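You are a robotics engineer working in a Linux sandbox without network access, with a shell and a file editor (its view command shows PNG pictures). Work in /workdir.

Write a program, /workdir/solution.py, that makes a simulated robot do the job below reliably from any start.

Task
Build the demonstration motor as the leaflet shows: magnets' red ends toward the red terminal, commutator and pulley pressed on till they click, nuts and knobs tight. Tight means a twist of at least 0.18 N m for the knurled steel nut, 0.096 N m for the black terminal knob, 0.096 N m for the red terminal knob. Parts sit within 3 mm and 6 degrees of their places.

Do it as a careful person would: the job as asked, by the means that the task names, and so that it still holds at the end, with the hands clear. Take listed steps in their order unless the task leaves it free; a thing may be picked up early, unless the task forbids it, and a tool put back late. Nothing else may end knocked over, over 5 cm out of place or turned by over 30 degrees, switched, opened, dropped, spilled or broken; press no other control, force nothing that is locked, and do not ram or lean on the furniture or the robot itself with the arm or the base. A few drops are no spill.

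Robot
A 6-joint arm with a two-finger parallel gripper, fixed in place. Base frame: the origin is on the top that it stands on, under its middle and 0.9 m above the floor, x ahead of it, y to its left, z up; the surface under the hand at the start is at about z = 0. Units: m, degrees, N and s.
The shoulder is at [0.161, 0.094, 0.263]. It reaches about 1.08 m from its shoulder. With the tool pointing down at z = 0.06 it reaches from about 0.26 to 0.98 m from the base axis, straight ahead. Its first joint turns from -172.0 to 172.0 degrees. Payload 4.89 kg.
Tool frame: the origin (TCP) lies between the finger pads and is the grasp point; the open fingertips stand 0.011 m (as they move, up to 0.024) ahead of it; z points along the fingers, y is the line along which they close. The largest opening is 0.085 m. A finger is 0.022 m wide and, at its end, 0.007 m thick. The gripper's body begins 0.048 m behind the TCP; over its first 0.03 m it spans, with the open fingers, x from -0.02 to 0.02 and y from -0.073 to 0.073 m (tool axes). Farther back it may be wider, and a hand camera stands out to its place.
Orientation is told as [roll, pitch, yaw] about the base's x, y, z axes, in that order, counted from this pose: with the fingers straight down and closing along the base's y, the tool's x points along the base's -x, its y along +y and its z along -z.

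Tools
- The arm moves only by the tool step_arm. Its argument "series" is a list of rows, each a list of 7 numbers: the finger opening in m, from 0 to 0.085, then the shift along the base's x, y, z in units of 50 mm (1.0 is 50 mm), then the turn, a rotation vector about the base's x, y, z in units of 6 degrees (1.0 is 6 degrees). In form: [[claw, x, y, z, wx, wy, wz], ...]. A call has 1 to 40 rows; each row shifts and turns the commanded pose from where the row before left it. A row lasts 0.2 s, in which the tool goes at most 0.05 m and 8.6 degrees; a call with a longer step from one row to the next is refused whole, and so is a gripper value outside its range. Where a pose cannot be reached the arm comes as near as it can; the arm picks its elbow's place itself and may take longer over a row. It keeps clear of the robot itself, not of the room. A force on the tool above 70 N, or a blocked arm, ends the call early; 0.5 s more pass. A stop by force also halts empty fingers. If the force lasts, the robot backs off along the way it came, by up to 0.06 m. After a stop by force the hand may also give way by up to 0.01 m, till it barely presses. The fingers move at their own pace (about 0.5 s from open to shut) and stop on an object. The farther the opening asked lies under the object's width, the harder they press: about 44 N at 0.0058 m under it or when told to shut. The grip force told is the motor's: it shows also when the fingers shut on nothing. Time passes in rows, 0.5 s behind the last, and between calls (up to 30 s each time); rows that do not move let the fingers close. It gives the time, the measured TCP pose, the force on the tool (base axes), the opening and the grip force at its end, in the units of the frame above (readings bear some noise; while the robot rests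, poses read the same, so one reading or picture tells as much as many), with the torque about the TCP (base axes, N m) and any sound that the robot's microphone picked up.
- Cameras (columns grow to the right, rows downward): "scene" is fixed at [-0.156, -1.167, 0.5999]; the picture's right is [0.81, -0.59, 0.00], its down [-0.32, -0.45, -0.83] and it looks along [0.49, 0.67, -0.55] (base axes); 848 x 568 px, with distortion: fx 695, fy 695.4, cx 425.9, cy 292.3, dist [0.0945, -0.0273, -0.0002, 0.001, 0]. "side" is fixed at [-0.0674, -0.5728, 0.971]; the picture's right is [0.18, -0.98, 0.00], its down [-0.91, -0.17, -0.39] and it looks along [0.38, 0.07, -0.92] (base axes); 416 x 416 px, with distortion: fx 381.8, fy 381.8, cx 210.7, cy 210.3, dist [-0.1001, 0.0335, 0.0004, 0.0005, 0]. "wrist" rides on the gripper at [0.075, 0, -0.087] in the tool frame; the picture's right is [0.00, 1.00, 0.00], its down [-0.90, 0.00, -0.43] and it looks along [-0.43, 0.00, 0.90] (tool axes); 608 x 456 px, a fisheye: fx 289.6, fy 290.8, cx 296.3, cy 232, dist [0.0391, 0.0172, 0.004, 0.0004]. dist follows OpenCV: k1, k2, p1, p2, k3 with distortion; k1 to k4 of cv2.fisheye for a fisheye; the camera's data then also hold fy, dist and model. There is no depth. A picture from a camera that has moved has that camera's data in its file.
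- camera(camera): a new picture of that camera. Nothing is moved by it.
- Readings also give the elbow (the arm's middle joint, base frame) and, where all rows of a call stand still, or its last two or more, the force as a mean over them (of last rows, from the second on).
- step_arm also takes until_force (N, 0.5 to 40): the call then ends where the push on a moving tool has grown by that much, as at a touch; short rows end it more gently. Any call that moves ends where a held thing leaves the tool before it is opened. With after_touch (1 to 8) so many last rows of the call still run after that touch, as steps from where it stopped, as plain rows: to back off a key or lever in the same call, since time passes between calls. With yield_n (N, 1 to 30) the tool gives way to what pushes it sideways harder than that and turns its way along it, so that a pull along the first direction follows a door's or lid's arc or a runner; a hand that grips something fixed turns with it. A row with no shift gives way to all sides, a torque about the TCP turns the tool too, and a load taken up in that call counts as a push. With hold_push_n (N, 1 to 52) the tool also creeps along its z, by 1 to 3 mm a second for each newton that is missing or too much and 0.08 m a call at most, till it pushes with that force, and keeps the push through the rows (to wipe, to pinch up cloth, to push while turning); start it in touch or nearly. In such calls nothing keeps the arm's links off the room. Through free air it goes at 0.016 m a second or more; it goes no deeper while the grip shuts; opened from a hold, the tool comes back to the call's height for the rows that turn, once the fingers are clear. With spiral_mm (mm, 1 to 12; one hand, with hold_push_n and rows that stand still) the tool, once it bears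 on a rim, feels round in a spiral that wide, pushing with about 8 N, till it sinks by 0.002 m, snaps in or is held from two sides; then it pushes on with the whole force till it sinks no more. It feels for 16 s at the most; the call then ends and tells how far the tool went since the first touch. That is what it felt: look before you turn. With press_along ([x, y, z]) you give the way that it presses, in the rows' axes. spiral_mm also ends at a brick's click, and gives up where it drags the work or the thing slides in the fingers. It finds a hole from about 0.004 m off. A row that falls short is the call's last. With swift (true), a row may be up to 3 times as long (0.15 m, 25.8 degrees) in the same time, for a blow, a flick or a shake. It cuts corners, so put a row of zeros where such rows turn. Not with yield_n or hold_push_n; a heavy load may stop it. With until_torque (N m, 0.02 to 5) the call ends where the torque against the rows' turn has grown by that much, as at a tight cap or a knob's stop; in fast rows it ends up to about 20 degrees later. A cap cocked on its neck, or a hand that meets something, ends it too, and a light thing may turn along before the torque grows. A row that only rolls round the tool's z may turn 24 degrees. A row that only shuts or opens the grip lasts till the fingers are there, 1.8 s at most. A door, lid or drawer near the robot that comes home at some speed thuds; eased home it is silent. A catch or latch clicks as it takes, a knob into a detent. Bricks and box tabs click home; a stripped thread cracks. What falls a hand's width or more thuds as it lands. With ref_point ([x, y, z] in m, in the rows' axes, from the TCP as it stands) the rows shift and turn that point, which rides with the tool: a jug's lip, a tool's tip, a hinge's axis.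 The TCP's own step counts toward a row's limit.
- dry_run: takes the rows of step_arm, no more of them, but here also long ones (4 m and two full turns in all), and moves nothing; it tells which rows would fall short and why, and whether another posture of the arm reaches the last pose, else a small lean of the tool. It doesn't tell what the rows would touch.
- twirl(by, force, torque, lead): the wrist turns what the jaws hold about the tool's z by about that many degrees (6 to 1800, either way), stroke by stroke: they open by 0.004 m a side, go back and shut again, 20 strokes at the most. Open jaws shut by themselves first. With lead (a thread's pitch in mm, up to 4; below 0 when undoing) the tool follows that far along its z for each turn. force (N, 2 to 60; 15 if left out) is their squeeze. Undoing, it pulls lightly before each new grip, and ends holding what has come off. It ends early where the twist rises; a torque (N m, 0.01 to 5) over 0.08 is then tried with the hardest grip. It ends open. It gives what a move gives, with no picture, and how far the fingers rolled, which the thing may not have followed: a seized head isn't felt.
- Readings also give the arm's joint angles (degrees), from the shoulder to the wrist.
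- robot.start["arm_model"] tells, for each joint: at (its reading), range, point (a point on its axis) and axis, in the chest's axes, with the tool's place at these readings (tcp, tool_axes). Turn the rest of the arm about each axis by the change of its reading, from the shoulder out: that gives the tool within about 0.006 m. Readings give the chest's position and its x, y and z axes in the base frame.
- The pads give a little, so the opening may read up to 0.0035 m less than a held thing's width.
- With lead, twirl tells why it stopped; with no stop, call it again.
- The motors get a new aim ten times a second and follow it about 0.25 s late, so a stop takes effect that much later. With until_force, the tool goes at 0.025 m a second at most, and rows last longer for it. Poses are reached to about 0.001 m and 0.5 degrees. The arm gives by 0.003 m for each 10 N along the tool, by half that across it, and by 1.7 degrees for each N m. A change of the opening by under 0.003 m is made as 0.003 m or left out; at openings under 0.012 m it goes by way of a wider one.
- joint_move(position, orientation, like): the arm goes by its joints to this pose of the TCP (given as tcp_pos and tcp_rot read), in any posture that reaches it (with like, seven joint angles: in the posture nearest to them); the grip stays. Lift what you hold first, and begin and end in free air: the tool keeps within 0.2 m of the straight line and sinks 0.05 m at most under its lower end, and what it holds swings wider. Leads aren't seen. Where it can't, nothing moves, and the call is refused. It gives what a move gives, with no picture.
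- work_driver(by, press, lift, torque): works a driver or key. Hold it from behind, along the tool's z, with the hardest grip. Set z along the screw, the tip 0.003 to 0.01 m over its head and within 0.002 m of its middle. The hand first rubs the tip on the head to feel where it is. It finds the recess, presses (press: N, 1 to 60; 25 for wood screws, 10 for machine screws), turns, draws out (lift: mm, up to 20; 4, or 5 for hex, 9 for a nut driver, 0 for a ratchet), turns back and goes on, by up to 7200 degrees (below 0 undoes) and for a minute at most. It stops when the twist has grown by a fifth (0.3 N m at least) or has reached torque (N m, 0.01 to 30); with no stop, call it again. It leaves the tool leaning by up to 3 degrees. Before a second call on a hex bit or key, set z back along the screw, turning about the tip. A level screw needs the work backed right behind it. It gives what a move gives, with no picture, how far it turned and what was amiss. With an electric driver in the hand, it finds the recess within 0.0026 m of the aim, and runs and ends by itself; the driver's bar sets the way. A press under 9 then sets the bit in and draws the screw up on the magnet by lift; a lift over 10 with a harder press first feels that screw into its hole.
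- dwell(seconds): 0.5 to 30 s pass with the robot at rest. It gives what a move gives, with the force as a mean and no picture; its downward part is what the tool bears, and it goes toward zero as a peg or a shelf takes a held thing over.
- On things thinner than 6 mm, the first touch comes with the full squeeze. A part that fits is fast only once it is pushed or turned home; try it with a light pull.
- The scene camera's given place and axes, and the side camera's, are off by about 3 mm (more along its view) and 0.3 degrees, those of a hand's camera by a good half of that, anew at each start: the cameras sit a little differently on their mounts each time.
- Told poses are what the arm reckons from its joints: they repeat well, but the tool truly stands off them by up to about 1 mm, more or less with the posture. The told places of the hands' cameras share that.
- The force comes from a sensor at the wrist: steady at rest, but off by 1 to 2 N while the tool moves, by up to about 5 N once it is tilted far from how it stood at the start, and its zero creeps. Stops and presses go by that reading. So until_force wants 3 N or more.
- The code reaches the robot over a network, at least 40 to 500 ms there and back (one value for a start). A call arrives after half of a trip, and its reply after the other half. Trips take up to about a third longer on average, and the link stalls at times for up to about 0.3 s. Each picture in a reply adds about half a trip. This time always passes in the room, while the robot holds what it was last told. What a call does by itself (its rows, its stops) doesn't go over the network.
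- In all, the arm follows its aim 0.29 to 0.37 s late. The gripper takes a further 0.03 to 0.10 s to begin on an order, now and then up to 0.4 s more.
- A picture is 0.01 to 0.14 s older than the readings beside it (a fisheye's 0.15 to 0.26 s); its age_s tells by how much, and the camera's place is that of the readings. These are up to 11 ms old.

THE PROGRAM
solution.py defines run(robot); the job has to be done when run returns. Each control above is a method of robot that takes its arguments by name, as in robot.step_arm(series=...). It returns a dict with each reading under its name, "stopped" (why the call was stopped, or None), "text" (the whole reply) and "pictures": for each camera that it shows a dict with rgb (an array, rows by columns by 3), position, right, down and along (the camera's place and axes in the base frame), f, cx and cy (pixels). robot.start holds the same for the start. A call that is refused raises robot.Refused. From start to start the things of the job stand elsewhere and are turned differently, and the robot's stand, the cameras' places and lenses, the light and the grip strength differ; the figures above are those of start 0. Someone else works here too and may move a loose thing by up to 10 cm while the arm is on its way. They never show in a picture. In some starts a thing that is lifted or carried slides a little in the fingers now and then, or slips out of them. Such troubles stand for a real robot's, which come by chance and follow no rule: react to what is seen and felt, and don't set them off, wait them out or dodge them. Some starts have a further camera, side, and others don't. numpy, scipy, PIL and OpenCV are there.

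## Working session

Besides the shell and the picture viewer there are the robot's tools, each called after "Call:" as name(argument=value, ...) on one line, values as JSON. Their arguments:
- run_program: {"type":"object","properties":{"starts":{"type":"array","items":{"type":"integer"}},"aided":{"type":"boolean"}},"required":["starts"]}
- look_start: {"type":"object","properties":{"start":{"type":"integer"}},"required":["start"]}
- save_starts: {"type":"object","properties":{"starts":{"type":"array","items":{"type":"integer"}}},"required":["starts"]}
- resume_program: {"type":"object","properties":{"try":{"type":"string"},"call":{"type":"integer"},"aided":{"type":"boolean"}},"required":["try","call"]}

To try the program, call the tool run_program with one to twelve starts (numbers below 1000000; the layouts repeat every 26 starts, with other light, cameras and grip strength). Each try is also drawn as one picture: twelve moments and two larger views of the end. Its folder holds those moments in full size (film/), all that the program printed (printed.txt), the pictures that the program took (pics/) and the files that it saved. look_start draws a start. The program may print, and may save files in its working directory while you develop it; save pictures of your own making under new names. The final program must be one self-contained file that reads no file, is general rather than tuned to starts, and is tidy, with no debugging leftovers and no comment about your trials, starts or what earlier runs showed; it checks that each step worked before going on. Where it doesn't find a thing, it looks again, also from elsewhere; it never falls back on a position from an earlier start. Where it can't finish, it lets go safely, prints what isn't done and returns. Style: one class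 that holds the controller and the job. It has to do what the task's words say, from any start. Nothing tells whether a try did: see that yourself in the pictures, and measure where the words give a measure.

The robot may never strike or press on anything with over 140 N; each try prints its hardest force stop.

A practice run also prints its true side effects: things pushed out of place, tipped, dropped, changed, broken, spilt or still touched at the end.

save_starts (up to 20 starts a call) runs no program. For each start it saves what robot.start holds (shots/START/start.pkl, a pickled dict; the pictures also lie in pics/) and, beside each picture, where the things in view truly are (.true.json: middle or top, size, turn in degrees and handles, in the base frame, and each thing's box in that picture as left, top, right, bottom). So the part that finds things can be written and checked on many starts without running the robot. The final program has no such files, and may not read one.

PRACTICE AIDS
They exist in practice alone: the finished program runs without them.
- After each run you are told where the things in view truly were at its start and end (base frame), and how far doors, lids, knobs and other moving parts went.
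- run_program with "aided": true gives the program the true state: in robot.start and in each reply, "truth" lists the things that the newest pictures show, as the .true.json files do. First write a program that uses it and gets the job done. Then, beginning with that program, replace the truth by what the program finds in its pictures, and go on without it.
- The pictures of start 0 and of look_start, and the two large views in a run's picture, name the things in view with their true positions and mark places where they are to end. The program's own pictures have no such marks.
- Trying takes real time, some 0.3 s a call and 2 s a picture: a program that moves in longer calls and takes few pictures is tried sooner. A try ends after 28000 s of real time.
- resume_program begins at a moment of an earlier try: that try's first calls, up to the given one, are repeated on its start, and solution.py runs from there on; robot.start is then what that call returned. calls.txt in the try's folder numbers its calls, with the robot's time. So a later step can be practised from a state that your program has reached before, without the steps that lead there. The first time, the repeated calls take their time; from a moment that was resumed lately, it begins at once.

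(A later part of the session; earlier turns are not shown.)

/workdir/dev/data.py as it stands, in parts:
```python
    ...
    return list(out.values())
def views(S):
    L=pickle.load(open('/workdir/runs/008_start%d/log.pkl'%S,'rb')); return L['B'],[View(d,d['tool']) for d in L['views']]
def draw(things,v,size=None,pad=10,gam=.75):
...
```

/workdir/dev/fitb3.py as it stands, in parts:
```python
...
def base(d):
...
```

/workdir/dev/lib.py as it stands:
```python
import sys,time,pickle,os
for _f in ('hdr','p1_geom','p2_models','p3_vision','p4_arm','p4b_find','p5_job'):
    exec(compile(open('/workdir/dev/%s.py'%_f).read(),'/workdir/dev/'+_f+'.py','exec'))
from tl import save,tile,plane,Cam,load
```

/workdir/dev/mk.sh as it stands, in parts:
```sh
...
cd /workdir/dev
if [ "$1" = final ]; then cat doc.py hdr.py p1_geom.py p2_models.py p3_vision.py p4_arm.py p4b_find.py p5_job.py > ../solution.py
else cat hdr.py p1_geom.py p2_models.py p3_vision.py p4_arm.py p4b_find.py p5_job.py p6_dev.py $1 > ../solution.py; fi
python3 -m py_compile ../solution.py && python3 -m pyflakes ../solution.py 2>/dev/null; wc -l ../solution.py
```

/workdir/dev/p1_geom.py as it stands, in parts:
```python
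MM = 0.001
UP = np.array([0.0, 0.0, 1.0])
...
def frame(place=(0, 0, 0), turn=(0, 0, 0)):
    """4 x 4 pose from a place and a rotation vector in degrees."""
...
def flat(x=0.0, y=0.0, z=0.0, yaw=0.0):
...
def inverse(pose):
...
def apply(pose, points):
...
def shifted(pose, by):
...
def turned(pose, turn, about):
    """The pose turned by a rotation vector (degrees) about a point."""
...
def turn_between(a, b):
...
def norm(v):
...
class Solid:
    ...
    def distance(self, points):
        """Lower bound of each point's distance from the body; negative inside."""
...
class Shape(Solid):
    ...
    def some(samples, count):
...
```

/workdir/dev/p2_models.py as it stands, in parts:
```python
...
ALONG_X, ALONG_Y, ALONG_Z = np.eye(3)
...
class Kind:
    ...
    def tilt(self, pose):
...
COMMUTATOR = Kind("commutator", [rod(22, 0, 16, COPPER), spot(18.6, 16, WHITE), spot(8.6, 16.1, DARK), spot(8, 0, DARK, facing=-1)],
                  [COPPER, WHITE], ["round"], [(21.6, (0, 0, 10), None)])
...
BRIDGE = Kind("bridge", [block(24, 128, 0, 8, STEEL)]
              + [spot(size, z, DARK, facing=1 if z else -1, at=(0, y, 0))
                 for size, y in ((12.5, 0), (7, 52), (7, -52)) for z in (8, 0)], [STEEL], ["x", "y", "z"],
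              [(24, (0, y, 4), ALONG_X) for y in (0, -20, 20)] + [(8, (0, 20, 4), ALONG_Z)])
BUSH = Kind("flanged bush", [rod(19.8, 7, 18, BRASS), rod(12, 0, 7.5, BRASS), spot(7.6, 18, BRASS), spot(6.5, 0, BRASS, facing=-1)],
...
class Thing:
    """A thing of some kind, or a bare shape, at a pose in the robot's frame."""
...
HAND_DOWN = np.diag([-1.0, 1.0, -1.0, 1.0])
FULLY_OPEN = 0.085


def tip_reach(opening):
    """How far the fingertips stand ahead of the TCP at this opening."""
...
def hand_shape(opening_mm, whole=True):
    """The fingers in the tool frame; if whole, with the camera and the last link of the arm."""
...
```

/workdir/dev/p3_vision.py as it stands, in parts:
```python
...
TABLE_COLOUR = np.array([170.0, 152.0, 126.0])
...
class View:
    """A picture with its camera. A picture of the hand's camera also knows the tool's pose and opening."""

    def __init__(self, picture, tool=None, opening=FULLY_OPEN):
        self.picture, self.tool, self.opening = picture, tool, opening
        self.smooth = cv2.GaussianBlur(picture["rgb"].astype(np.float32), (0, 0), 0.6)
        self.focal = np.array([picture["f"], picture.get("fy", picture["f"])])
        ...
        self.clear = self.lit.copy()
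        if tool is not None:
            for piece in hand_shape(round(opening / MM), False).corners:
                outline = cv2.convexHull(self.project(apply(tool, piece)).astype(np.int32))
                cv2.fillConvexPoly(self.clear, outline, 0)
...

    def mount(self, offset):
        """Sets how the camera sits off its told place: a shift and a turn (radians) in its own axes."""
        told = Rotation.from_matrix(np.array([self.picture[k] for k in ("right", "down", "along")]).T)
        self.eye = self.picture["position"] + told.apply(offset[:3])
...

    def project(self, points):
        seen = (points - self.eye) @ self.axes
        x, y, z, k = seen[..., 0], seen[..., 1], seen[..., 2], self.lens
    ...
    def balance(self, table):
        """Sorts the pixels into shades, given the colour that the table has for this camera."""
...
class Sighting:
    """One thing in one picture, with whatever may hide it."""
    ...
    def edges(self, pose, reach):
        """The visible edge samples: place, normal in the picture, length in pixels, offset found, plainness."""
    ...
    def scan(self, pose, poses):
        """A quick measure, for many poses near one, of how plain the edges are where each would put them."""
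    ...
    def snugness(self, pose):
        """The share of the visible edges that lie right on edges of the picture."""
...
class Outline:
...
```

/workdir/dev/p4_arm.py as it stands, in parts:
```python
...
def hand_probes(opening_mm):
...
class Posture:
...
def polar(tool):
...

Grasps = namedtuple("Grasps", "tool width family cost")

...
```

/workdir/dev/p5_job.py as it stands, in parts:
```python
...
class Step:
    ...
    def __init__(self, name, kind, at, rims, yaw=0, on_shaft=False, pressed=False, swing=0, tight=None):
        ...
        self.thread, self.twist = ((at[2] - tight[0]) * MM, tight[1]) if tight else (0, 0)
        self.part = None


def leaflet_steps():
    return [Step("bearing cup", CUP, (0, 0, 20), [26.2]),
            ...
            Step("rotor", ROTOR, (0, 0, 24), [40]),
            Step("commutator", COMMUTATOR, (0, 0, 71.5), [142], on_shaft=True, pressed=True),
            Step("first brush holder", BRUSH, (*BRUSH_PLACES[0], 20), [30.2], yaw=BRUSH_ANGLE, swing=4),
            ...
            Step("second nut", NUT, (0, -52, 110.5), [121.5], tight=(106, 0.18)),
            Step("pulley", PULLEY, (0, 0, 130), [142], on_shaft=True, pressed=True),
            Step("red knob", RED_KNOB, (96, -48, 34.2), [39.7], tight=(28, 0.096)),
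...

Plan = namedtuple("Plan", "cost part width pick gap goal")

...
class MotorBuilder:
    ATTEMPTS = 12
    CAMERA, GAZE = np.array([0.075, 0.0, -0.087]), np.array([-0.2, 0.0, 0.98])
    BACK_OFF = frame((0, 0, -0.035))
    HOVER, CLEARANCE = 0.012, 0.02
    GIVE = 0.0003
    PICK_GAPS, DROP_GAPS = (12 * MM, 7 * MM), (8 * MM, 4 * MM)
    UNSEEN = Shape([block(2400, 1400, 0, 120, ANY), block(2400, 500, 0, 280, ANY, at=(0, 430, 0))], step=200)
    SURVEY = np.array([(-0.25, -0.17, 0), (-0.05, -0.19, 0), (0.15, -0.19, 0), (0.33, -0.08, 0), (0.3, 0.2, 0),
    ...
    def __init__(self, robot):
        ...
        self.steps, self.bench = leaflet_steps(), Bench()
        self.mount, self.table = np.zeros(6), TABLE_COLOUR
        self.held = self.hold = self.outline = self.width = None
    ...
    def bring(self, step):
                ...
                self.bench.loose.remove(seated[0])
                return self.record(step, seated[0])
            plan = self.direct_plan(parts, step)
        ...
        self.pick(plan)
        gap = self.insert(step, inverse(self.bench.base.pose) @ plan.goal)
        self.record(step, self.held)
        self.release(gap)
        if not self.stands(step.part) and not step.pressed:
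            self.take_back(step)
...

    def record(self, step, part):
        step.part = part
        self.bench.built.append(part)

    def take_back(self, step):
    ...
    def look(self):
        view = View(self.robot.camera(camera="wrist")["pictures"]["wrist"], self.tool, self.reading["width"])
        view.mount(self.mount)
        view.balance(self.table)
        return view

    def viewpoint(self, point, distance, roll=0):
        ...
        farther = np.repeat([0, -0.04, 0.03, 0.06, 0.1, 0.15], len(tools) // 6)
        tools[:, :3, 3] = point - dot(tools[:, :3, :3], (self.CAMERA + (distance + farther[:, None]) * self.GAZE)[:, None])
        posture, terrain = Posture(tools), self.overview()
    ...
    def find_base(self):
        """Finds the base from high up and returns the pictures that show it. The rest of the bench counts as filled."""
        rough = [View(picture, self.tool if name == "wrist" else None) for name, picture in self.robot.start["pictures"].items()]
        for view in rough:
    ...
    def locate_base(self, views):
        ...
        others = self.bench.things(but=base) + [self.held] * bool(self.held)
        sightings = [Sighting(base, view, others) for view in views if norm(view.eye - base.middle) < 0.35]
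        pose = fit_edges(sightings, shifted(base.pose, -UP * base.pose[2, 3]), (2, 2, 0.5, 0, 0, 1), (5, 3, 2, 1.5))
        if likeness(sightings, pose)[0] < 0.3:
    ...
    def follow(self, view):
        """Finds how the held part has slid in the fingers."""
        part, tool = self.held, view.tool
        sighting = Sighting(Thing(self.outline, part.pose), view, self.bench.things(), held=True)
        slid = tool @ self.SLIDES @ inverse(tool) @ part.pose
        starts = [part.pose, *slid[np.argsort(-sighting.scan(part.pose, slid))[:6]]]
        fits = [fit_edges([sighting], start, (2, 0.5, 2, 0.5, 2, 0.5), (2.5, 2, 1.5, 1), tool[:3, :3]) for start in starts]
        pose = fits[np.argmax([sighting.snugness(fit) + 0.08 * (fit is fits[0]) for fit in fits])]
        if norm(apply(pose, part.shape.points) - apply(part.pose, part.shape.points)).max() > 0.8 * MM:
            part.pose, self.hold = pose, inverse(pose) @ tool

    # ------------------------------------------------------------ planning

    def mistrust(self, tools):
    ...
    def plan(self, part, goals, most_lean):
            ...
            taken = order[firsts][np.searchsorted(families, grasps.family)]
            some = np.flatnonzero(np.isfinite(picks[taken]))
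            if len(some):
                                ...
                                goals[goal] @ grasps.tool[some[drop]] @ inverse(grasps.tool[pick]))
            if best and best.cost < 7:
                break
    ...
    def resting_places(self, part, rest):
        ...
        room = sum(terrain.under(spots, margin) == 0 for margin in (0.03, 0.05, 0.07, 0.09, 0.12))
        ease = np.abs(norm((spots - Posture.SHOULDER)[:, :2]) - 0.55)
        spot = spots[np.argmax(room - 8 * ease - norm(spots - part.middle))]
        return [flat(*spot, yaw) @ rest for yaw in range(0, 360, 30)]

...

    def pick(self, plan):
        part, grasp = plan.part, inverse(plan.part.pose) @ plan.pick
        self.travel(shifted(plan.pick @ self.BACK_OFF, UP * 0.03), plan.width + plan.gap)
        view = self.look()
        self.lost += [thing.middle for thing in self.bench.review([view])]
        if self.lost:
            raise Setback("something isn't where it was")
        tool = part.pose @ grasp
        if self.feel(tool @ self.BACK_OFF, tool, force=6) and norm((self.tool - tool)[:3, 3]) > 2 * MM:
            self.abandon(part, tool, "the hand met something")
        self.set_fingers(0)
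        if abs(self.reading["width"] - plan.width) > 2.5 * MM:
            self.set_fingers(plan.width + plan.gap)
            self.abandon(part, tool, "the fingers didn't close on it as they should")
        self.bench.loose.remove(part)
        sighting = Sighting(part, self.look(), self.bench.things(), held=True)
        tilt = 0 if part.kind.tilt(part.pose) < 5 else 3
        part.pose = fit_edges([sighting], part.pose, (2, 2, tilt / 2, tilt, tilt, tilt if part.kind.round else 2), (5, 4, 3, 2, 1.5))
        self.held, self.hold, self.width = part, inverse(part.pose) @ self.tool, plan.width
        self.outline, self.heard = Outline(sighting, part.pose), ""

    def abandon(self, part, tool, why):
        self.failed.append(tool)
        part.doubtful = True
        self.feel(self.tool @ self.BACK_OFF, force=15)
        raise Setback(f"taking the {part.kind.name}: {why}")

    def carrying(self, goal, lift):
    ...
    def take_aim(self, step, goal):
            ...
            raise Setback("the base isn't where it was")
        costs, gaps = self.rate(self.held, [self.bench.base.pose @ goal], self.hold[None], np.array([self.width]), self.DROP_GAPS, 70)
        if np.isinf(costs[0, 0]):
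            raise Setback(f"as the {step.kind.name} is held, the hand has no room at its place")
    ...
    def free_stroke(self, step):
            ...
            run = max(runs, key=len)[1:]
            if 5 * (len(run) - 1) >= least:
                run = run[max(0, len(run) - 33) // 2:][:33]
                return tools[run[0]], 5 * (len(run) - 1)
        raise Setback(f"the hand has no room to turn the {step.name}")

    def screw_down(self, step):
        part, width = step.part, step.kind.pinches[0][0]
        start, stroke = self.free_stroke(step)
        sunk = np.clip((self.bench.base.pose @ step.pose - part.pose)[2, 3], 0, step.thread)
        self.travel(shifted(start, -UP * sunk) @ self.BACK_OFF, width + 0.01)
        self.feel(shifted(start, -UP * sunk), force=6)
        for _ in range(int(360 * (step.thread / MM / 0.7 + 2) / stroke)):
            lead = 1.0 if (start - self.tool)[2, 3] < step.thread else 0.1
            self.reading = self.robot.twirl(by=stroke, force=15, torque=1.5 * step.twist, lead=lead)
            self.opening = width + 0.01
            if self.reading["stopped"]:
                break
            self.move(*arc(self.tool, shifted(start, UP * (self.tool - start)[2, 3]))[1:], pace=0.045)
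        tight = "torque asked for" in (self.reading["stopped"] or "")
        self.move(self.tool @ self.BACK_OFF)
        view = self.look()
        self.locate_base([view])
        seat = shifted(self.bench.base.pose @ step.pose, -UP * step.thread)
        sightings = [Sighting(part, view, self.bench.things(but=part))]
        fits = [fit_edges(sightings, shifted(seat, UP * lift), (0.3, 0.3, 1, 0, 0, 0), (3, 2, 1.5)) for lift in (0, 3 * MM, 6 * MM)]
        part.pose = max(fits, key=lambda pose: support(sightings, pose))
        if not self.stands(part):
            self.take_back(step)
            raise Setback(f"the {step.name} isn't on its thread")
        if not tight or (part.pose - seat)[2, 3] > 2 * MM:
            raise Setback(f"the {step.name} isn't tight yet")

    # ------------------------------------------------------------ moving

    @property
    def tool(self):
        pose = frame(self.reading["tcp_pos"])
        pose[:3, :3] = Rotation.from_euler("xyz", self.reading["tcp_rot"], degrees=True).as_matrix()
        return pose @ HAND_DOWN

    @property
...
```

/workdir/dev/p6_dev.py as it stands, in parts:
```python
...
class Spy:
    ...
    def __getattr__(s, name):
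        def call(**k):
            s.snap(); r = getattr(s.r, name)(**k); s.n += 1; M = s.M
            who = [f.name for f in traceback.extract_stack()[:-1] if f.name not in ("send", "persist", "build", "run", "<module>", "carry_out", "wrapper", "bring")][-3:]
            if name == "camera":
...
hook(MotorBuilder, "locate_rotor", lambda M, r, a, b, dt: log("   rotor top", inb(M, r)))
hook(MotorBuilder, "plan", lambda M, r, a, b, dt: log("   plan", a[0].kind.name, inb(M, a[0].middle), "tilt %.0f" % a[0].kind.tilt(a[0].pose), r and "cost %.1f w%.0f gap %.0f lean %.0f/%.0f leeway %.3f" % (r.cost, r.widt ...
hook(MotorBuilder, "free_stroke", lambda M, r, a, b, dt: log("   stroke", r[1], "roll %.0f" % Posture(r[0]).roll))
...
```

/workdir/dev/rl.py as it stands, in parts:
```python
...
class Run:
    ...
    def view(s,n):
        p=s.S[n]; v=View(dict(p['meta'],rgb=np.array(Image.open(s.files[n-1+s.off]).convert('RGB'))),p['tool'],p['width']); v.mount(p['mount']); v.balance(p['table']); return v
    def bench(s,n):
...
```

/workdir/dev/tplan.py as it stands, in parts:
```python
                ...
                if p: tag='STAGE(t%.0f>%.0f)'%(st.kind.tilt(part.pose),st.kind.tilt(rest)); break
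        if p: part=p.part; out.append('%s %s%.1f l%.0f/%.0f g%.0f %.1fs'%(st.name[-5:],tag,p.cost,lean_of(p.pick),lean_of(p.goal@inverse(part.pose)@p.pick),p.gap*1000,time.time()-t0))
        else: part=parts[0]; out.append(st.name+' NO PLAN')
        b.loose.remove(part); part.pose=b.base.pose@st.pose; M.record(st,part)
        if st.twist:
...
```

View /tmp/v.png

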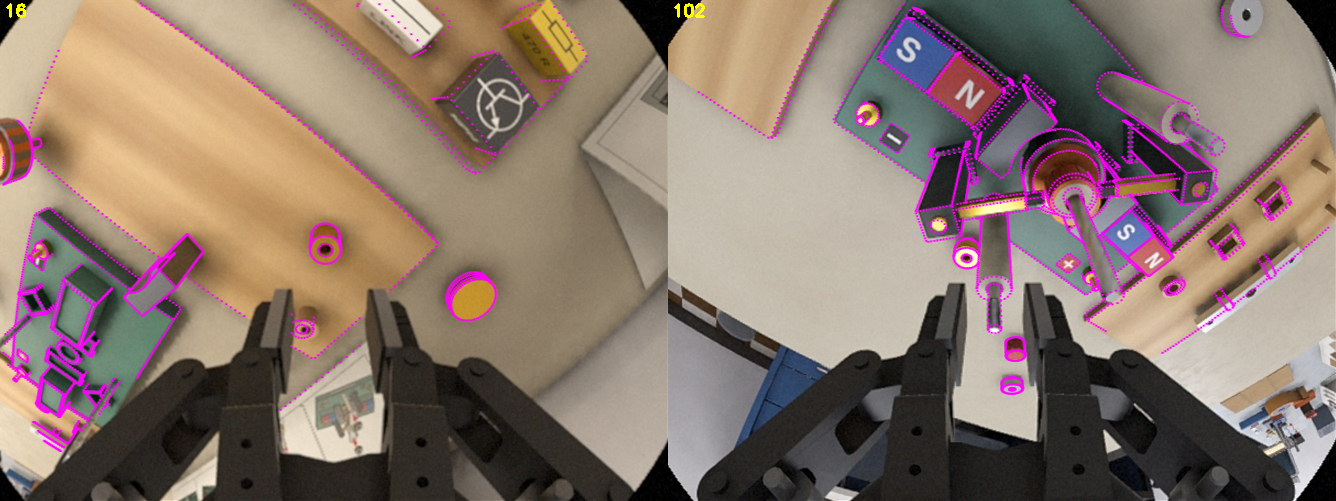

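```bash
cd /workdir/dev; sed -i '2,4d' t3.py; python3 t3.py; cat > t4.py <<'EOF'
from rl import *
R=Run('024_start0'); n=min(k for k,p in R.S.items() if p['time']>345); M=R.M(n); st=M.steps[6]; part=Thing(COMMUTATOR,M.bench.base.pose@st.pose); g=grasps_of(COMMUTATOR)
print([t.kind.name for t in M.bench.built]); ter=Terrain(M.bench.things(),part.middle); own=Terrain([part],part.middle,.14)
T=part.pose@g.tool; ok=np.flatnonzero(lean_of(T)<10); B=T[ok]@M.BACK_OFF
for gap in (.008,.004): print(np.bincount(ter.room(T[ok],(.0216,.0216+gap))),np.bincount(ter.room(B,[.0216+gap])),np.bincount(own.room(B,[.0216+gap],1)))
i=ok[lean_of(T[ok])<1][0]; print(T[i][:3,3]-part.pose[:3,3],T[i][2,3])
for w in (22,30):
  for k in (0,1):
    P=apply(T[i],hand_probes(w)[k]); 
    for m in (.0015,.004,.008):
        h=P[:,2]-ter.under(P,m); print(w,k,m,h.min().round(4),hand_probes(w)[k][h.argmin()]*1000)
EOF
python3 t4.py; grep -n "plan commutator" ../runs/024_start[234]/log.txt
```

```text
{'name': 'bearing bridge', 'centre': [0.317, -0.775, 0.022], 'size': [0.024, 0.128, 0.008], 'yaw': -90.0, 'tilt': 0, 'foot_top_z': [0.018, 0.026], 'box': [507, 398, 603, 462]}
0 128; 1 45; 2 108; 3 154; 4 -13; 5 89; 6 35; 7 98; 8 51; 9 10; 10 154; 11 118; 12 3; 13 128; 14 60; 15 18; 16 -6; 17 23; 18 45; 19 19; 20 26; 21 45; 22 84; 23 45; 24 38; 25 45; ['bearing cup', 'pole shoe', 'pole shoe', 'bar magnet']
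[110  38   4 280] [  0   0   0 432] [  0 432]
[ 54  92   6 280] [  0   0   0 432] [  0 432]
[0.   0.   0.03] 0.10368514540496619
22 0 0.0015 0.0131 [ -2.33 -48.69 -31.77]
22 0 0.004 0.0086 [ -2.33 -46.81 -27.35]
22 0 0.008 -0.001 [ -2.33  43.   -17.73]
22 1 0.0015 0.0219 [  2.33 -52.44 -40.6 ]
22 1 0.004 0.0219 [ -7.   -52.44 -40.6 ]
22 1 0.008 0.0219 [ -7.   -52.44 -40.6 ]
30 0 0.0015 0.0026 [ -2.33 -48.   -21.3 ]
30 0 0.004 -0.0004 [ -2.33 -47.   -18.3 ]
30 0 0.008 -0.0004 [ -7.  -47.  -18.3]
30 1 0.0015 0.0247 [  2.33 -55.92 -43.44]
30 1 0.004 0.0247 [  2.33 -55.92 -43.44]
30 1 0.008 0.0247 [ -7.   -55.92 -43.44]
../runs/024_start2/log.txt:295:   plan commutator [-110.7   96.3    8.4] tilt 0 cost 4.4 w22 gap 12 lean 0/0 leeway 0.180 cpu 0.7
../runs/024_start3/log.txt:299:   plan commutator [-117.7  154.3    8.7] tilt 0 cost 4.2 w22 gap 12 lean 8/7 leeway 0.174 cpu 0.7
../runs/024_start4/log.txt:294:   plan commutator [-170.8  160.1   17.5] tilt 0 cost 4.4 w22 gap 12 lean 8/8 leeway 0.167 cpu 0.6
```

```bash
cd /workdir/dev; grep "^==" ../runs/024_start0/log.txt | head -14 | cut -c1-110; cat > t4.py <<'EOF'
from rl import *
R=Run('024_start0'); n=min(k for k,p in R.S.items() if p['time']>700 and p['who'][-2]=='pick'); M=R.M(n); st=M.steps[6]; part=[t for t in M.bench.loose if t.kind is COMMUTATOR][0]; g=grasps_of(COMMUTATOR)
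print([t.kind.name for t in M.bench.built],part.middle); goal=M.bench.base.pose@st.pose
c,_=M.rate(part,[goal],g.tool,g.width,M.DROP_GAPS,10); print(np.isfinite(c).sum())
T=goal@g.tool; ok=lean_of(T)<10; P=Posture(T[ok]); ov=M.overview(but=part); print(P.leeway.max(),ov.clears(P).mean())
print(P.links[0],ov.under(P.links[0],.06))
EOF
python3 t4.py
```

```text
== t130 [228 s real, cpu 47] bearing cup: done
== t161 [273 s real, cpu 51] first pole shoe: done
== t206 [345 s real, cpu 53] second pole shoe: done
== t249 [411 s real, cpu 57] first magnet: done
== t267 [434 s real, cpu 58] as the bar magnet is held, the hand has no room at its place
== t315 [495 s real, cpu 62] as the bar magnet is held, the hand has no room at its place
== t376 [585 s real, cpu 68] second magnet: done
== t407 [633 s real, cpu 73] rotor: done
== t422 [655 s real, cpu 76] moving the commutator to where it can be taken better
== t462 [717 s real, cpu 84] moving the commutator to where it can be taken better
== t503 [776 s real, cpu 93] moving the commutator to where it can be taken better
== t545 [837 s real, cpu 101] moving the commutator to where it can be taken better
== t571 [868 s real, cpu 102] no way found to take the commutator to its place
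== t585 [894 s real, cpu 108] moving the commutator to where it can be taken better
['bearing cup', 'pole shoe', 'pole shoe', 'bar magnet', 'bar magnet', 'rotor'] [ 0.01 -0.48  0.01]
303
0.11738711286371703 1.0
[[ 0.13 -0.45  0.34]
 [ 0.12 -0.4   0.4 ]
 [ 0.12 -0.35  0.46]
 [ 0.2  -0.44  0.34]
 [ 0.27 -0.43  0.34]
 [ 0.27 -0.48  0.34]] [0.   0.01 0.01 0.04 0.07 0.14]
```

```bash
cd /workdir/dev; cat > t4.py <<'EOF'
from rl import *
A=[]
for S in range(26):
    st=pickle.load(open('/workdir/shots/%d/start.pkl'%S,'rb')); T=frame(st['tcp_pos']); T[:3,:3]=Rotation.from_euler('xyz',st['tcp_rot'],degrees=True).as_matrix(); T=T@HAND_DOWN; p=st['pictures']['wrist']
    A.append(np.r_[apply(inverse(T),p['position'])*1000,T[:3,:3].T@p['along']*1000,T[:3,:3].T@p['right']*1000,p['f'],p['cx'],p['cy'],p['rgb'].shape[:2]])
for S in (27,28,31,33,35,39,41,45,46,48,49,50):
    try: p=pickle.load(open('/workdir/runs/008_start%d/log.pkl'%S,'rb'))['views'][1]
    except Exception as e: continue
    T=p['tool']; A.append(np.r_[apply(inverse(T),p['position'])*1000,T[:3,:3].T@p['along']*1000,T[:3,:3].T@p['right']*1000,p['f'],p['cx'],p['cy'],p['rgb'].shape[:2]])
A=np.array(A); print(len(A)); print(A.mean(0)); print(A.min(0)); print(A.max(0))
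EOF
python3 t4.py
```

```text
38
[  75.35    0.14  -86.62 -430.33   -0.22  902.66   -0.09 1000.      0.23  289.6   296.3   232.    456.    608.  ]
[  74.1    -0.85  -87.   -432.28   -2.5   901.75   -2.5   999.92   -1.8   289.6   296.3   232.    456.    608.  ]
[  76.28    1.    -86.07 -428.      1.35  903.8     2.45 1000.01    2.46  289.6   296.3   232.    456.    608.  ]
```

```bash
cd /workdir/runs; for s in 2 3; do awk '/fingers rolled/{for(i=1;i<=NF;i++) if($i=="rolled:") t+=$(i+1)} /: done/{if(t) print $0, t, t/360; t=0}' 024_start$s/log.txt; done; grep -h "stroke" 024_start2/log.txt | grep -v rolled; grep -h "stopped: the twist" 024_start2/log.txt | cut -c100-260; grep -c spiral 024_start*/log.txt; grep -h "didn't go" 024_start*/log.txt; python3 - <<'EOF'
import re
for l in open('/workdir/runs/024_start2/calls.txt'):
    if 'twirl' in l: last=l
print(last[:400])
EOF
```

```text
== t855 [1523 s real, cpu 99] first nut: done 2206 6.12778
== t1086 [1955 s real, cpu 102] second nut: done 2205 6.125
== t1399 [2600 s real, cpu 108] red knob: done 2139 5.94167
== t1656 [3209 s real, cpu 112] black knob: done 2160 6
== t830 [1506 s real, cpu 109] first nut: done 2213 6.14722
== t1055 [1943 s real, cpu 112] second nut: done 2162 6.00556
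== t1379 [2610 s real, cpu 118] red knob: done 2206 6.12778
== t1640 [3228 s real, cpu 121] black knob: done 2205 6.125
   stroke 160 roll -81
   stroke 160 roll -81
   stroke 105 roll -137
   stroke 130 roll -58
': 0.1} n0 tcp [ -0.6  52.3 134. ] F[-0.5 -0.8  0.8] Tz-0.01 w39.3 j7 15 fingers rolled: 126.0 strokes: 4 stopped: the twist at the wrist rose to the torque aske
d': 0.1} n0 tcp [ -0.4 -52.1 134.5] F[-0.5 -0.2  1. ] Tz0.00 w39.3 j7 19 fingers rolled: 125.0 strokes: 4 stopped: the twist at the wrist rose to the torque aske
000000002, 'lead': 1.0} n0 tcp [ 95.1 -48.1  64.6] F[-0.3  0.9  0.7] Tz0.00 w29.6 j7 -114 fingers rolled: 39.0 strokes: 2 stopped: the twist at the wrist rose to
000000002, 'lead': 1.0} n0 tcp [-98.2 -47.9  65.1] F[-0.4 -0.6  0.8] Tz0.01 w29.6 j7 71 fingers rolled: 80.0 strokes: 3 stopped: the twist at the wrist rose to t
024_start0/log.txt:6
024_start2/log.txt:13
024_start3/log.txt:16
024_start4/log.txt:8
573 1654.2 s twirl
```

```bash
cd /workdir/dev; cat > ed.py <<'EOF'
def sub(f,a,b):
    s=open(f).read(); assert s.count(a)==1,(f,a,s.count(a)); open(f,'w').write(s.replace(a,b))
def cut(f,a,b,new):
    s=open(f).read(); assert s.count(a)==1,(f,a,s.count(a)); i=s.index(a); j=s.index(b,i+1) if b else len(s); open(f,'w').write(s[:i]+new+s[j:])
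EOF
python3 - <<'EOF'
from ed import *
sub('p2_models.py',"FULLY_OPEN = 0.085\n","CAMERA = frame((0.0751, 0, -0.0868), (0, -25.48, 0)) @ flat(yaw=90)\nFULLY_OPEN = 0.085\n")
sub('p2_models.py','[(24, (0, y, 4), ALONG_X) for y in (0, -20, 20)]','[(24, (0, y, 5), ALONG_X) for y in (0, -20, 20)]')
cut('p3_vision.py','    """A picture with its camera. A picture','        self.smooth','''    """A picture with its camera. With the fingers' opening it is one of the hand's camera, and tells the tool's pose."""

    def __init__(self, picture, opening=None):
        self.told = frame(picture["position"])
        self.told[:3, :3] = Rotation.from_matrix(np.array([picture[k] for k in ("right", "down", "along")]).T).as_matrix()
        self.tool, self.opening = self.told @ inverse(CAMERA), opening
''')
sub('p3_vision.py','''        if tool is not None:
''','''        if opening is not None:
''')
sub('p3_vision.py','self.project(apply(tool, piece))','self.project(apply(self.tool, piece))')
cut('p3_vision.py','        told = Rotation.from_matrix(np.array([self.picture','\n    def project','''        pose = self.told @ frame(offset[:3], np.degrees(offset[3:]))
        self.eye, self.axes = pose[:3, 3], pose[:3, :3]
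''')
f='p5_job.py'
sub(f,'''    CAMERA, GAZE = np.array([0.075, 0.0, -0.087]), np.array([-0.2, 0.0, 0.98])''','''    GAZE = np.array([-0.2, 0.0, 0.98])''')
sub(f,'(self.CAMERA + (distance','(CAMERA[:3, 3] + (distance')
sub(f,'''self.mount, self.table = np.zeros(6), TABLE_COLOUR''','''self.mount, self.bias, self.table = np.zeros(6), np.zeros(3), TABLE_COLOUR''')
cut(f,'        view = View(self.robot.camera','        return view\n','''        """A picture of the hand's camera. The tool's readings are brought into line with the camera's place."""
        view = View(self.robot.camera(camera="wrist")["pictures"]["wrist"], self.reading["width"])
        view.mount(self.mount)
        view.balance(self.table)
        self.bias += (view.tool - self.tool)[:3, 3]
''')
sub(f,'''        pose = frame(self.reading["tcp_pos"])''','''        pose = frame(self.reading["tcp_pos"] + self.bias)''')
sub(f,'''View(picture, self.tool if name == "wrist" else None) for name, picture in self.robot.start["pictures"].items()]''','''View(picture, self.reading["width"] if name == "wrist" else None)
                 for name, picture in self.robot.start["pictures"].items()]''')
sub('rl.py',"""v=View(dict(p['meta'],rgb=np.array(Image.open(s.files[n-1+s.off]).convert('RGB'))),p['tool'],p['width']);""","""pic=dict(p['meta'],rgb=np.array(Image.open(s.files[n-1+s.off]).convert('RGB'))); v=View(pic,p['width']); v.picture=pic;""")
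sub('data.py',"[View(d,d['tool']) for d in L['views']]","[mkv(d) for d in L['views']]")
sub('data.py',"def views(S):","def mkv(d): v=View(d,.085); v.picture=d; return v\ndef views(S):")
EOF
cat > t5.py <<'EOF'
from rl import *
R=Run(sys.argv[1]); print(CAMERA[:3].round(3).tolist()); last=None
for n,p in R.S.items():
    if not p['held']: last=None; continue
    v=R.view(n); b=R.bench(n); part=R.held(n)
    if p['who'][-2]=='pick':
        sg=Sighting(part,v,b.things(),held=True); o=Outline(sg,part.pose); hold=inverse(part.pose)@v.tool; print('\n'+part.kind.name[-6:],len(o.edges['point']),end=': '); continue
    pose=v.tool@inverse(hold); sg=Sighting(Thing(o,pose),v,b.things(),held=True); T=v.tool; slid=T@MotorBuilder.SLIDES@inverse(T)@pose
    starts=[pose,*slid[np.argsort(-sg.scan(pose,slid))[:6]]]; fits=[fit_edges([sg],s,(2,.5,2,.5,2,.5),(2.5,2,1.5,1),T[:3,:3]) for s in starts]; sn=[sg.snugness(f) for f in fits]; k=np.argmax(np.array(sn)+.08*(np.arange(7)==0)); q=fits[k]; m=part.shape.middle
    d=T[:3,:3].T@(apply(q,m)-apply(pose,m))*1000
    print('%s %.2f>%.2f (%.1f %.1f %.1f r%.0f)'%(p['who'][-2][0],sg.snugness(pose),sn[k],*d,(T[:3,:3].T@turn_between(pose,q))[1]),end=' ')
    if norm(d)>1.5: hold=inverse(q)@T
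EOF
python3 t5.py 024_start3
```

```text
[[0.0, -0.903, -0.43, 0.075], [1.0, 0.0, 0.0, 0.0], [0.0, -0.43, 0.903, -0.087]]

ng cup 109: t 0.69>0.69 (-0.1 -0.0 0.0 r-0) t 0.64>0.70 (-0.3 -0.0 -0.0 r-1) 
e shoe 136: t 0.45>0.49 (0.1 0.1 -0.4 r-0) t 0.35>0.44 (-0.3 -0.0 0.2 r0) 
e shoe 140: t 0.54>0.58 (-0.3 0.0 0.3 r0) t 0.54>0.62 (0.0 -0.0 -0.3 r0) l 0.28>0.44 (-0.2 -0.1 -0.2 r0) 
magnet 170: t 0.59>0.65 (-0.2 0.0 0.5 r-0) t 0.59>0.62 (-0.1 -0.0 0.2 r-0) l 0.56>0.58 (0.3 -0.1 -0.3 r0) 
magnet 172: s 0.74>0.78 (-0.2 -0.0 0.2 r0) 
magnet 172: t 0.46>0.54 (-0.4 0.0 0.5 r-1) t 0.48>0.65 (0.6 -0.0 -0.6 r-1) l 0.44>0.65 (0.6 -0.1 -0.9 r-1) 
rotor 339: t 0.50>0.55 (0.3 0.2 -0.5 r0) t 0.50>0.55 (0.3 0.2 -0.6 r-0) 
utator 122: t 0.62>0.64 (-0.4 0.0 0.6 r0) t 0.59>0.62 (-0.4 0.0 0.5 r-0) t 0.63>0.64 (-0.4 0.0 0.6 r-0) l 0.52>0.54 (0.1 -0.0 -0.1 r-0) 
holder 126: t 0.63>0.64 (-0.0 -0.0 -0.0 r-0) t 0.51>0.52 (-0.0 0.1 -0.0 r-0) l 0.50>0.55 (-0.4 0.2 0.2 r-0) 
holder 148: t 0.63>0.64 (0.1 -0.0 -0.1 r-0) t 0.53>0.57 (0.9 0.1 -0.7 r0) l 0.53>0.54 (0.5 0.1 -0.3 r0) l 0.28>0.48 (0.5 0.0 -0.0 r2) 
pillar 136: t 0.50>0.51 (0.2 -0.0 -0.4 r-0) 
pillar 129: t 0.59>0.66 (-0.1 0.0 -0.1 r-0) 
bridge 272: t 0.74>0.74 (0.1 -0.0 -0.1 r0) t 0.69>0.70 (0.1 -0.0 -0.2 r0) t 0.74>0.75 (0.1 -0.0 -0.2 r0) 
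d bush 101: t 0.56>0.57 (-0.0 -0.0 0.2 r0) t 0.53>0.57 (0.0 -0.0 0.1 r0) t 0.61>0.64 (-0.1 -0.1 0.3 r0) l 0.40>0.43 (-0.3 -0.0 0.4 r1) 
ed nut 91: t 0.59>0.62 (-0.2 -0.0 0.4 r0) t 0.61>0.66 (-0.2 -0.0 0.4 r1) 
ed nut 86: t 0.42>0.57 (0.3 0.1 -0.9 r-1) l 0.48>0.56 (0.1 0.2 -0.5 r0) 
pulley 176: t 0.65>0.66 (0.3 -0.0 -0.3 r0) t 0.65>0.66 (0.1 0.0 -0.1 r0) t 0.70>0.70 (0.2 0.0 -0.2 r0) l 0.66>0.65 (0.0 0.0 -0.1 r-0) 
d knob 66: t 0.66>0.72 (-0.5 -0.1 0.6 r-0) t 0.66>0.71 (-0.5 -0.0 0.6 r-0) l 0.68>0.71 (-0.4 -0.1 0.5 r-0) 
k knob 48: t 0.72>0.73 (0.0 0.1 -0.1 r-0) t 0.70>0.73 (0.2 0.0 -0.3 r-0) l 0.62>0.67 (0.4 0.1 -0.7 r-0) 
```

```bash
cd /workdir/dev; python3 - <<'EOF'
from ed import *
f='p4_arm.py'
cut(f,'Grasps = namedtuple',None,'''Grasps = namedtuple("Grasps", "tool width family cost skew")


@lru_cache(maxsize=None)
def grasps_of(kind):
    """Ways to take a part, as tool poses in its own frame. All of one family come to the same hold: they differ by
    the part's roundness, or by a skew of the pads against flat faces, which the part follows as the fingers shut."""
    rows = []
    for number, (width, point, line) in enumerate(kind.pinches):
        hand = hand_shape(round(width / MM) + 4)
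        spins = [flat(yaw=yaw) for yaw in (range(0, 360, 10) if kind.round else [0])]
        for y, pitch, bite in product([ALONG_Y] if line is None else [line, -line], np.arange(0, 360, 7.5), (3, 5, 7, 11)):
            z = frame(turn=y * pitch)[:3, :3] @ (ALONG_X if abs(y[2]) > 0.5 else -UP)
            if kind.round and line is not None and pitch:
                continue
            tool = np.eye(4)
            tool[:3] = np.c_[np.cross(y, z), y, z, point + z * (bite * MM - tip_reach(width))]
            if hand.distance(apply(inverse(tool), kind.shape.probes)).min() > MM:
                family, cost = len(rows), 0.7 * number + 8 / bite
                rows += [(spin @ tool, width, family, cost, 0) for spin in spins]
                rows += [(turned(tool, tool[:3, 0] * skew, point), width, family, cost + 3 + 0.3 * abs(skew), skew)
                         for skew in ((-12, -6, 6, 12) if kind is BRIDGE else ())]
    return Grasps(*map(np.array, zip(*rows)))
''')
f='p5_job.py'
sub(f,'"cost part width pick gap goal"','"cost part width grasp hold gap goal"')
cut(f,'            some = np.flatnonzero(np.isfinite(picks[taken]))','            if best and best.cost < 7','''            some = np.flatnonzero(np.isfinite(picks[taken]) & (grasps.skew == 0))
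            if len(some):
                drops = self.rate(part, goals, grasps.tool[some], grasps.width[some], self.DROP_GAPS, most_lean)[0]
                totals = drops + picks[taken[some]]
                goal, drop = np.unravel_index(totals.argmin(), totals.shape)
                pick = taken[some[drop]]
                hold = grasps.tool[grasps.family[pick] if grasps.skew[pick] else pick]
                if np.isfinite(totals[goal, drop]):
                    best = Plan(totals[goal, drop], part, grasps.width[pick], grasps.tool[pick], hold, gaps[pick],
                                goals[goal] @ grasps.tool[some[drop]] @ inverse(hold))
''')
cut(f,'    def pick(self, plan):','    def abandon','''    def pick(self, plan):
        part = plan.part
        self.travel(shifted(part.pose @ plan.grasp @ self.BACK_OFF, UP * 0.03), plan.width + plan.gap)
        self.lost += [thing.middle for thing in self.bench.review([self.look()])]
        if self.lost:
            raise Setback("something isn't where it was")
        tool = part.pose @ plan.grasp
        if self.feel(tool @ self.BACK_OFF, tool, force=6) and norm((self.tool - tool)[:3, 3]) > 2 * MM:
            self.abandon(part, tool, "the hand met something")
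        self.set_fingers(0)
        if abs(self.reading["width"] - plan.width) > 2.5 * MM:
            self.set_fingers(plan.width + plan.gap)
            self.abandon(part, tool, "the fingers didn't close on it as they should")
        self.bench.loose.remove(part)
        self.held, self.hold, self.width, self.heard = part, plan.hold, plan.width, ""
        resting = part.kind.tilt(part.pose) < 5 and np.array_equal(plan.hold, plan.grasp)
        if not resting:
            self.move(shifted(self.tool, UP * 0.012), pace=0.005)
        view = self.look()
        sighting = Sighting(part, view, self.bench.things(), held=True)
        if resting:
            part.pose = fit_edges([sighting], part.pose, (2, 2, 0, 0, 0, 0 if part.kind.round else 2), (5, 4, 3, 2, 1.5))
        else:
            part.pose = fit_edges([sighting], part.pose, (2, 1, 1, 2, 3, 2), (6, 4, 3, 2, 1.5), view.tool[:3, :3])
        self.hold, self.outline = inverse(part.pose) @ view.tool, Outline(sighting, part.pose)

''')
cut(f,'''        part, tool = self.held, view.tool''','    # ------------------------------------------------------------ planning','''        part, tool = self.held, view.tool
        part.pose = tool @ inverse(self.hold)
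        sighting = Sighting(Thing(self.outline, part.pose), view, self.bench.things(), held=True)
        slid = tool @ self.SLIDES @ inverse(tool) @ part.pose
        starts = [part.pose, *slid[np.argsort(-sighting.scan(part.pose, slid))[:6]]]
        fits = [fit_edges([sighting], start, (2, 0.5, 2, 0.5, 2, 0.5), (2.5, 2, 1.5, 1), tool[:3, :3]) for start in starts]
        pose = fits[np.argmax([sighting.snugness(fit) + 0.08 * (fit is fits[0]) for fit in fits])]
        if norm(apply(pose, part.shape.points) - apply(part.pose, part.shape.points)).max() > 1.4 * MM:
            part.pose, self.hold = pose, inverse(pose) @ tool

''')
sub(f,'''        costs, gaps = self.rate(self.held, [self.bench.base.pose @ goal], self.hold[None], np.array([self.width]), self.DROP_GAPS, 70)
''','''        nearly = shifted(self.bench.base.pose @ goal, UP * 2.5 * MM)
        costs, gaps = self.rate(self.held, [nearly], self.hold[None], np.array([self.width]), self.DROP_GAPS, 70)
''')
sub(f,'''        gap = self.insert(step, inverse(self.bench.base.pose) @ plan.goal)
        self.record(step, self.held)
        self.release(gap)
''','''        gap = self.insert(step, inverse(self.bench.base.pose) @ plan.goal)
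        self.record(step)
        self.release(gap)
''')
sub(f,"return self.record(step, seated[0])","return self.record(step)")
sub(f,'''    def record(self, step, part):
        step.part = part
        self.bench.built.append(part)
''','''    def record(self, step):
        step.part, step.spun = Thing(step.kind, self.bench.base.pose @ step.pose), 0
        self.bench.built.append(step.part)
''')
sub(f,"        self.part = None\n\n\ndef leaflet","        self.part, self.spun = None, 0\n\n\ndef leaflet")
sub(f,"(0, 0, 71.5), [142]","(0, 0, 72), [142]")
sub(f,"(0, 0, 130), [142]","(0, 0, 132), [142]")
sub(f,"""        ease = np.abs(norm((spots - Posture.SHOULDER)[:, :2]) - 0.55)
        spot = spots[np.argmax(room - 8 * ease - norm(spots - part.middle))]
""","""        leeway = Posture(np.array([frame(spot, (0, 0, polar(frame(spot))[0])) @ HAND_DOWN for spot in spots])).leeway
        spot = spots[np.argmax(room + 30 * leeway.clip(max=0.12) - norm(spots - part.middle))]
""")
sub(f,"""        sightings = [Sighting(base, view, others) for view in views if norm(view.eye - base.middle) < 0.35]
""","""        sightings = [Sighting(base, view, others) for view in views if norm((view.eye - base.middle)[:2]) < 0.2]
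""")
cut(f,'''            if 5 * (len(run) - 1) >= least:''','    # ------------------------------------------------------------ moving','''            if 5 * (len(run) - 1) >= least:
                return tools[run[0]], 5 * (len(run) - 1)
        raise Setback(f"the hand has no room to turn the {step.name}")

    def screw_down(self, step):
        """Runs a nut or knob down with quick strokes, then lets the wrist feel its way to the twist that is wanted."""
        width, pitch = step.kind.pinches[0][0], step.thread / self.TURNS
        start, stroke = self.free_stroke(step)
        self.travel(shifted(start, -UP * pitch * min(step.spun / 360, self.TURNS)) @ self.BACK_OFF, width + 0.01)
        self.feel(self.tool @ inverse(self.BACK_OFF), force=6)
        tight, most = False, step.spun + 360 * (self.TURNS + 2)
        while not tight and step.spun < most:
            self.opening = width + 0.01
            self.send(self.still(1) + self.roll_rows(Posture(self.tool).roll - Posture(start).roll)
                      + self.rows([shifted(self.tool, (start - self.tool)[:3, 3] - UP * pitch * min(step.spun / 360, self.TURNS))], 0.01))
            free = min(stroke, 360 * (self.TURNS - 0.6) - step.spun)
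            if free > 20:
                self.opening = width - 3 * MM
                stiff = self.send(self.still(1) + self.roll_rows(-free), until_torque=0.8 * step.twist)
                step.spun = 360 * (self.TURNS - 0.6) if stiff else step.spun + free
            else:
                self.reading = self.robot.twirl(by=min(stroke, 160), force=15, torque=self.FIRMLY * step.twist, lead=pitch / MM)
                step.spun += min(stroke, 160)
                tight = "torque asked for" in (self.reading["stopped"] or "")
                if "nothing" in (self.reading["stopped"] or ""):
                    break
        self.opening = width + 0.01
        self.move(self.tool @ self.BACK_OFF)
        self.check_seat(step)
        if not tight:
            raise Setback(f"the {step.name} isn't tight yet")

    def roll_rows(self, angle):
        """Rows that roll the tool about its own axis, against the clock as seen from behind it."""
        count = int(abs(angle) / 23.5) + 1
        return [[self.opening, 0, 0, 0, *(-self.tool[:3, 2] * angle / count / 6).tolist()]] * count

    def check_seat(self, step):
        view = self.look()
        self.locate_base([view])
        seat = shifted(self.bench.base.pose @ step.pose, -UP * step.thread)
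        sightings = [Sighting(step.part, view, self.bench.things(but=step.part))]
        fits = [fit_edges(sightings, shifted(seat, UP * lift), (0.3, 0.3, 1, 0, 0, 0), (3, 2, 1.5)) for lift in (0, 3 * MM, 6 * MM)]
        step.part.pose = max(fits, key=lambda pose: support(sightings, pose))
        if not self.stands(step.part):
            self.take_back(step)
            raise Setback(f"the {step.name} isn't on its thread")
        if (step.part.pose - seat)[2, 3] > 2.5 * MM:
            raise Setback(f"the {step.name} isn't down on its seat")

''')
sub(f,"    GIVE = 0.0003\n","    GIVE = 0.0003\n    TURNS, FIRMLY = 6, 1.7\n")
sub('p6_dev.py',"lean_of(r.pick), lean_of(r.goal @ inverse(r.part.pose) @ r.pick), Posture(r.pick).leeway","lean_of(r.part.pose @ r.grasp), lean_of(r.goal @ r.hold), Posture(r.part.pose @ r.grasp).leeway")
sub('p6_dev.py','"wrapper", "bring")','"wrapper", "bring", "_run_code", "_run_module_as_main")')
sub('tplan.py',"lean_of(p.pick),lean_of(p.goal@inverse(part.pose)@p.pick)","lean_of(part.pose@p.grasp),lean_of(p.goal@p.hold)")
sub('tplan.py',"part.pose=b.base.pose@st.pose; M.record(st,part)","M.record(st)")
EOF
python3 tplan.py 28 35 39 41 | sed 's/ g12//g; s/ [0-9.]*s;/;/g' & python3 tplan.py 45 46 48 49 50 | sed 's/ g12//g; s/ [0-9.]*s;/;/g'; wait
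```

```text
28 21s g cup 1.7 l0/0;  shoe 2.3 l8/8; second pole shoe MISSING; agnet 1.7 l0/0; agnet 2.2 l0/0; rotor 0.8 l0/0; tator 4.4 l0/0; older 4.1 l8/8; older 3.7 l8/8; illar 2.4 l0/0; illar 2.9 l0/0; ridge 1.3 l0/0;  bush 3.3 l0/0; t nut 1.1 l0/0 1.1s stroke 330; d nut 4.8 l15/15 0.2s stroke 330; ulley 0.8 l0/0;  knob 5.3 l15/15 0.5s stroke 105;  knob 1.5 l0/0 0.5s stroke 125
35 11s g cup 1.8 l0/0;  shoe 2.2 l8/8;  shoe 6.6 l8/8; agnet 2.0 l0/0; agnet 6.0 l0/0; rotor 1.9 l0/0; tator 6.0 l0/0; older 4.0 l8/8; older 3.7 l8/8; illar 3.6 l8/8; illar 5.6 l15/15; ridge 7.2 l23/23;  bush 3.1 l0/0; t nut 1.2 l0/0 1.0s stroke 335; d nut 1.2 l0/0 0.5s stroke 335; ulley STAGE(t49>0)6.2 l8/52;  knob 1.6 l0/0 0.6s stroke 105;  knob 1.6 l0/0 0.5s stroke 125
39 12s g cup 1.7 l0/0;  shoe 2.1 l8/8;  shoe 2.8 l0/0; agnet 1.6 l0/0; agnet 1.8 l0/0; rotor 2.1 l8/8; tator 4.3 l0/0; older 4.0 l8/8; older 3.7 l8/8; illar 2.4 l0/0; illar 2.4 l0/0; ridge 1.4 l0/0;  bush 4.2 l0/0; t nut 1.2 l0/0 1.0s stroke 330; d nut 1.2 l0/0 0.5s stroke 335; ulley STAGE(t49>0)5.5 l4/45;  knob 2.8 l8/8 0.5s stroke 105;  knob 1.7 l0/0 0.5s stroke 125
41 11s g cup 1.8 l0/0;  shoe 2.3 l8/8;  shoe STAGE(t18>0)4.5 l10/8; agnet 1.9 l0/0; agnet 1.9 l0/0; rotor 0.7 l0/0; tator 4.1 l7/8; older 4.0 l7/8; older 3.7 l8/8; illar 2.4 l0/0; illar 4.7 l15/15; ridge 5.0 l8/8; flanged bush NO PLAN; t nut 8.4 l23/22 0.3s stroke 330; second nut MISSING; ulley 0.8 l0/0;  knob 1.6 l0/0 0.6s stroke 105;  knob 1.6 l0/0 0.4s stroke 125
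45 19s g cup 1.8 l0/0;  shoe 3.9 l0/0;  shoe STAGE(t18>0)4.5 l10/8; agnet 1.6 l0/0; agnet 2.7 l0/0; rotor 0.8 l0/0; tator 4.1 l7/8; older 4.0 l8/8; older 3.7 l8/8; illar 3.6 l7/8; illar 6.0 l15/15; ridge 6.1 l15/15;  bush 3.4 l0/0; t nut 1.2 l0/0 1.0s stroke 330; d nut STAGE(t0>0)9.1 l30/30 0.9s stroke 330; ulley STAGE(t52>0)5.9 l9/45;  knob 3.2 l0/0 0.5s stroke 105;  knob 1.4 l0/0 0.5s stroke 125
46 12s g cup STAGE(t90>90)1.3 l0/0;  shoe 2.0 l8/8;  shoe 2.4 l8/8; agnet 2.2 l0/0; agnet 2.2 l0/0; rotor 0.8 l0/0; tator 4.1 l8/8; older 4.0 l8/8; older 3.7 l8/8; illar 3.6 l8/8; illar 5.3 l15/15; ridge 4.6 l7/8;  bush 3.1 l0/0; t nut 1.2 l0/0 1.0s stroke 330; d nut 1.2 l0/0 0.5s stroke 330; ulley 0.8 l0/0;  knob 1.4 l0/0 0.6s stroke 105;  knob 2.9 l0/0 0.4s stroke 125
48 14s g cup 1.8 l0/0;  shoe 3.9 l0/0;  shoe STAGE(t90>90)9.2 l0/0; agnet 1.9 l0/0; agnet 2.0 l0/0; rotor 0.8 l0/0; tator 4.1 l8/8; older 4.0 l8/8; older 3.7 l8/8; illar 2.4 l0/0; illar 3.6 l7/8; ridge 1.4 l0/0;  bush STAGE(t0>0)5.3 l15/15; t nut 1.2 l0/0 1.1s stroke 330; d nut 1.2 l0/0 0.5s stroke 330; ulley 2.1 l7/8;  knob STAGE(t0>0)11.3 l30/30 0.7s stroke 105;  knob 1.4 l0/0 0.5s stroke 125
49 13s g cup 1.7 l0/0;  shoe 2.5 l8/8;  shoe STAGE(t90>90)3.9 l0/0; agnet 1.9 l0/0; agnet 1.9 l0/0; rotor 0.7 l0/0; tator 6.1 l8/8; older 4.0 l8/8; older 3.7 l8/8; illar 2.4 l0/0; illar 4.0 l8/8; ridge 2.1 l0/0;  bush 3.3 l0/0; t nut 1.2 l0/0 1.1s stroke 335; d nut 1.2 l0/0 0.5s stroke 335; ulley STAGE(t55>0)7.3 l3/52;  knob 1.6 l0/0 0.6s stroke 105;  knob 1.7 l0/0 0.5s stroke 125
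50 12s g cup 1.8 l0/0;  shoe 2.6 l0/0;  shoe 2.3 l0/0; agnet 1.7 l0/0; agnet 2.2 l0/0; rotor 0.7 l0/0; tator 4.1 l8/8; older 4.0 l8/8; older 3.7 l8/8; illar 2.4 l0/0; illar 4.0 l8/8; ridge 2.4 l0/0;  bush 3.1 l0/0; t nut 1.4 l0/0 0.9s stroke 330; d nut 5.4 l23/22 0.3s stroke 330; ulley 0.8 l0/0;  knob 1.4 l0/0 0.6s stroke 105;  knob STAGE(t0>0)9.3 l38/38 0.7s stroke 125
```

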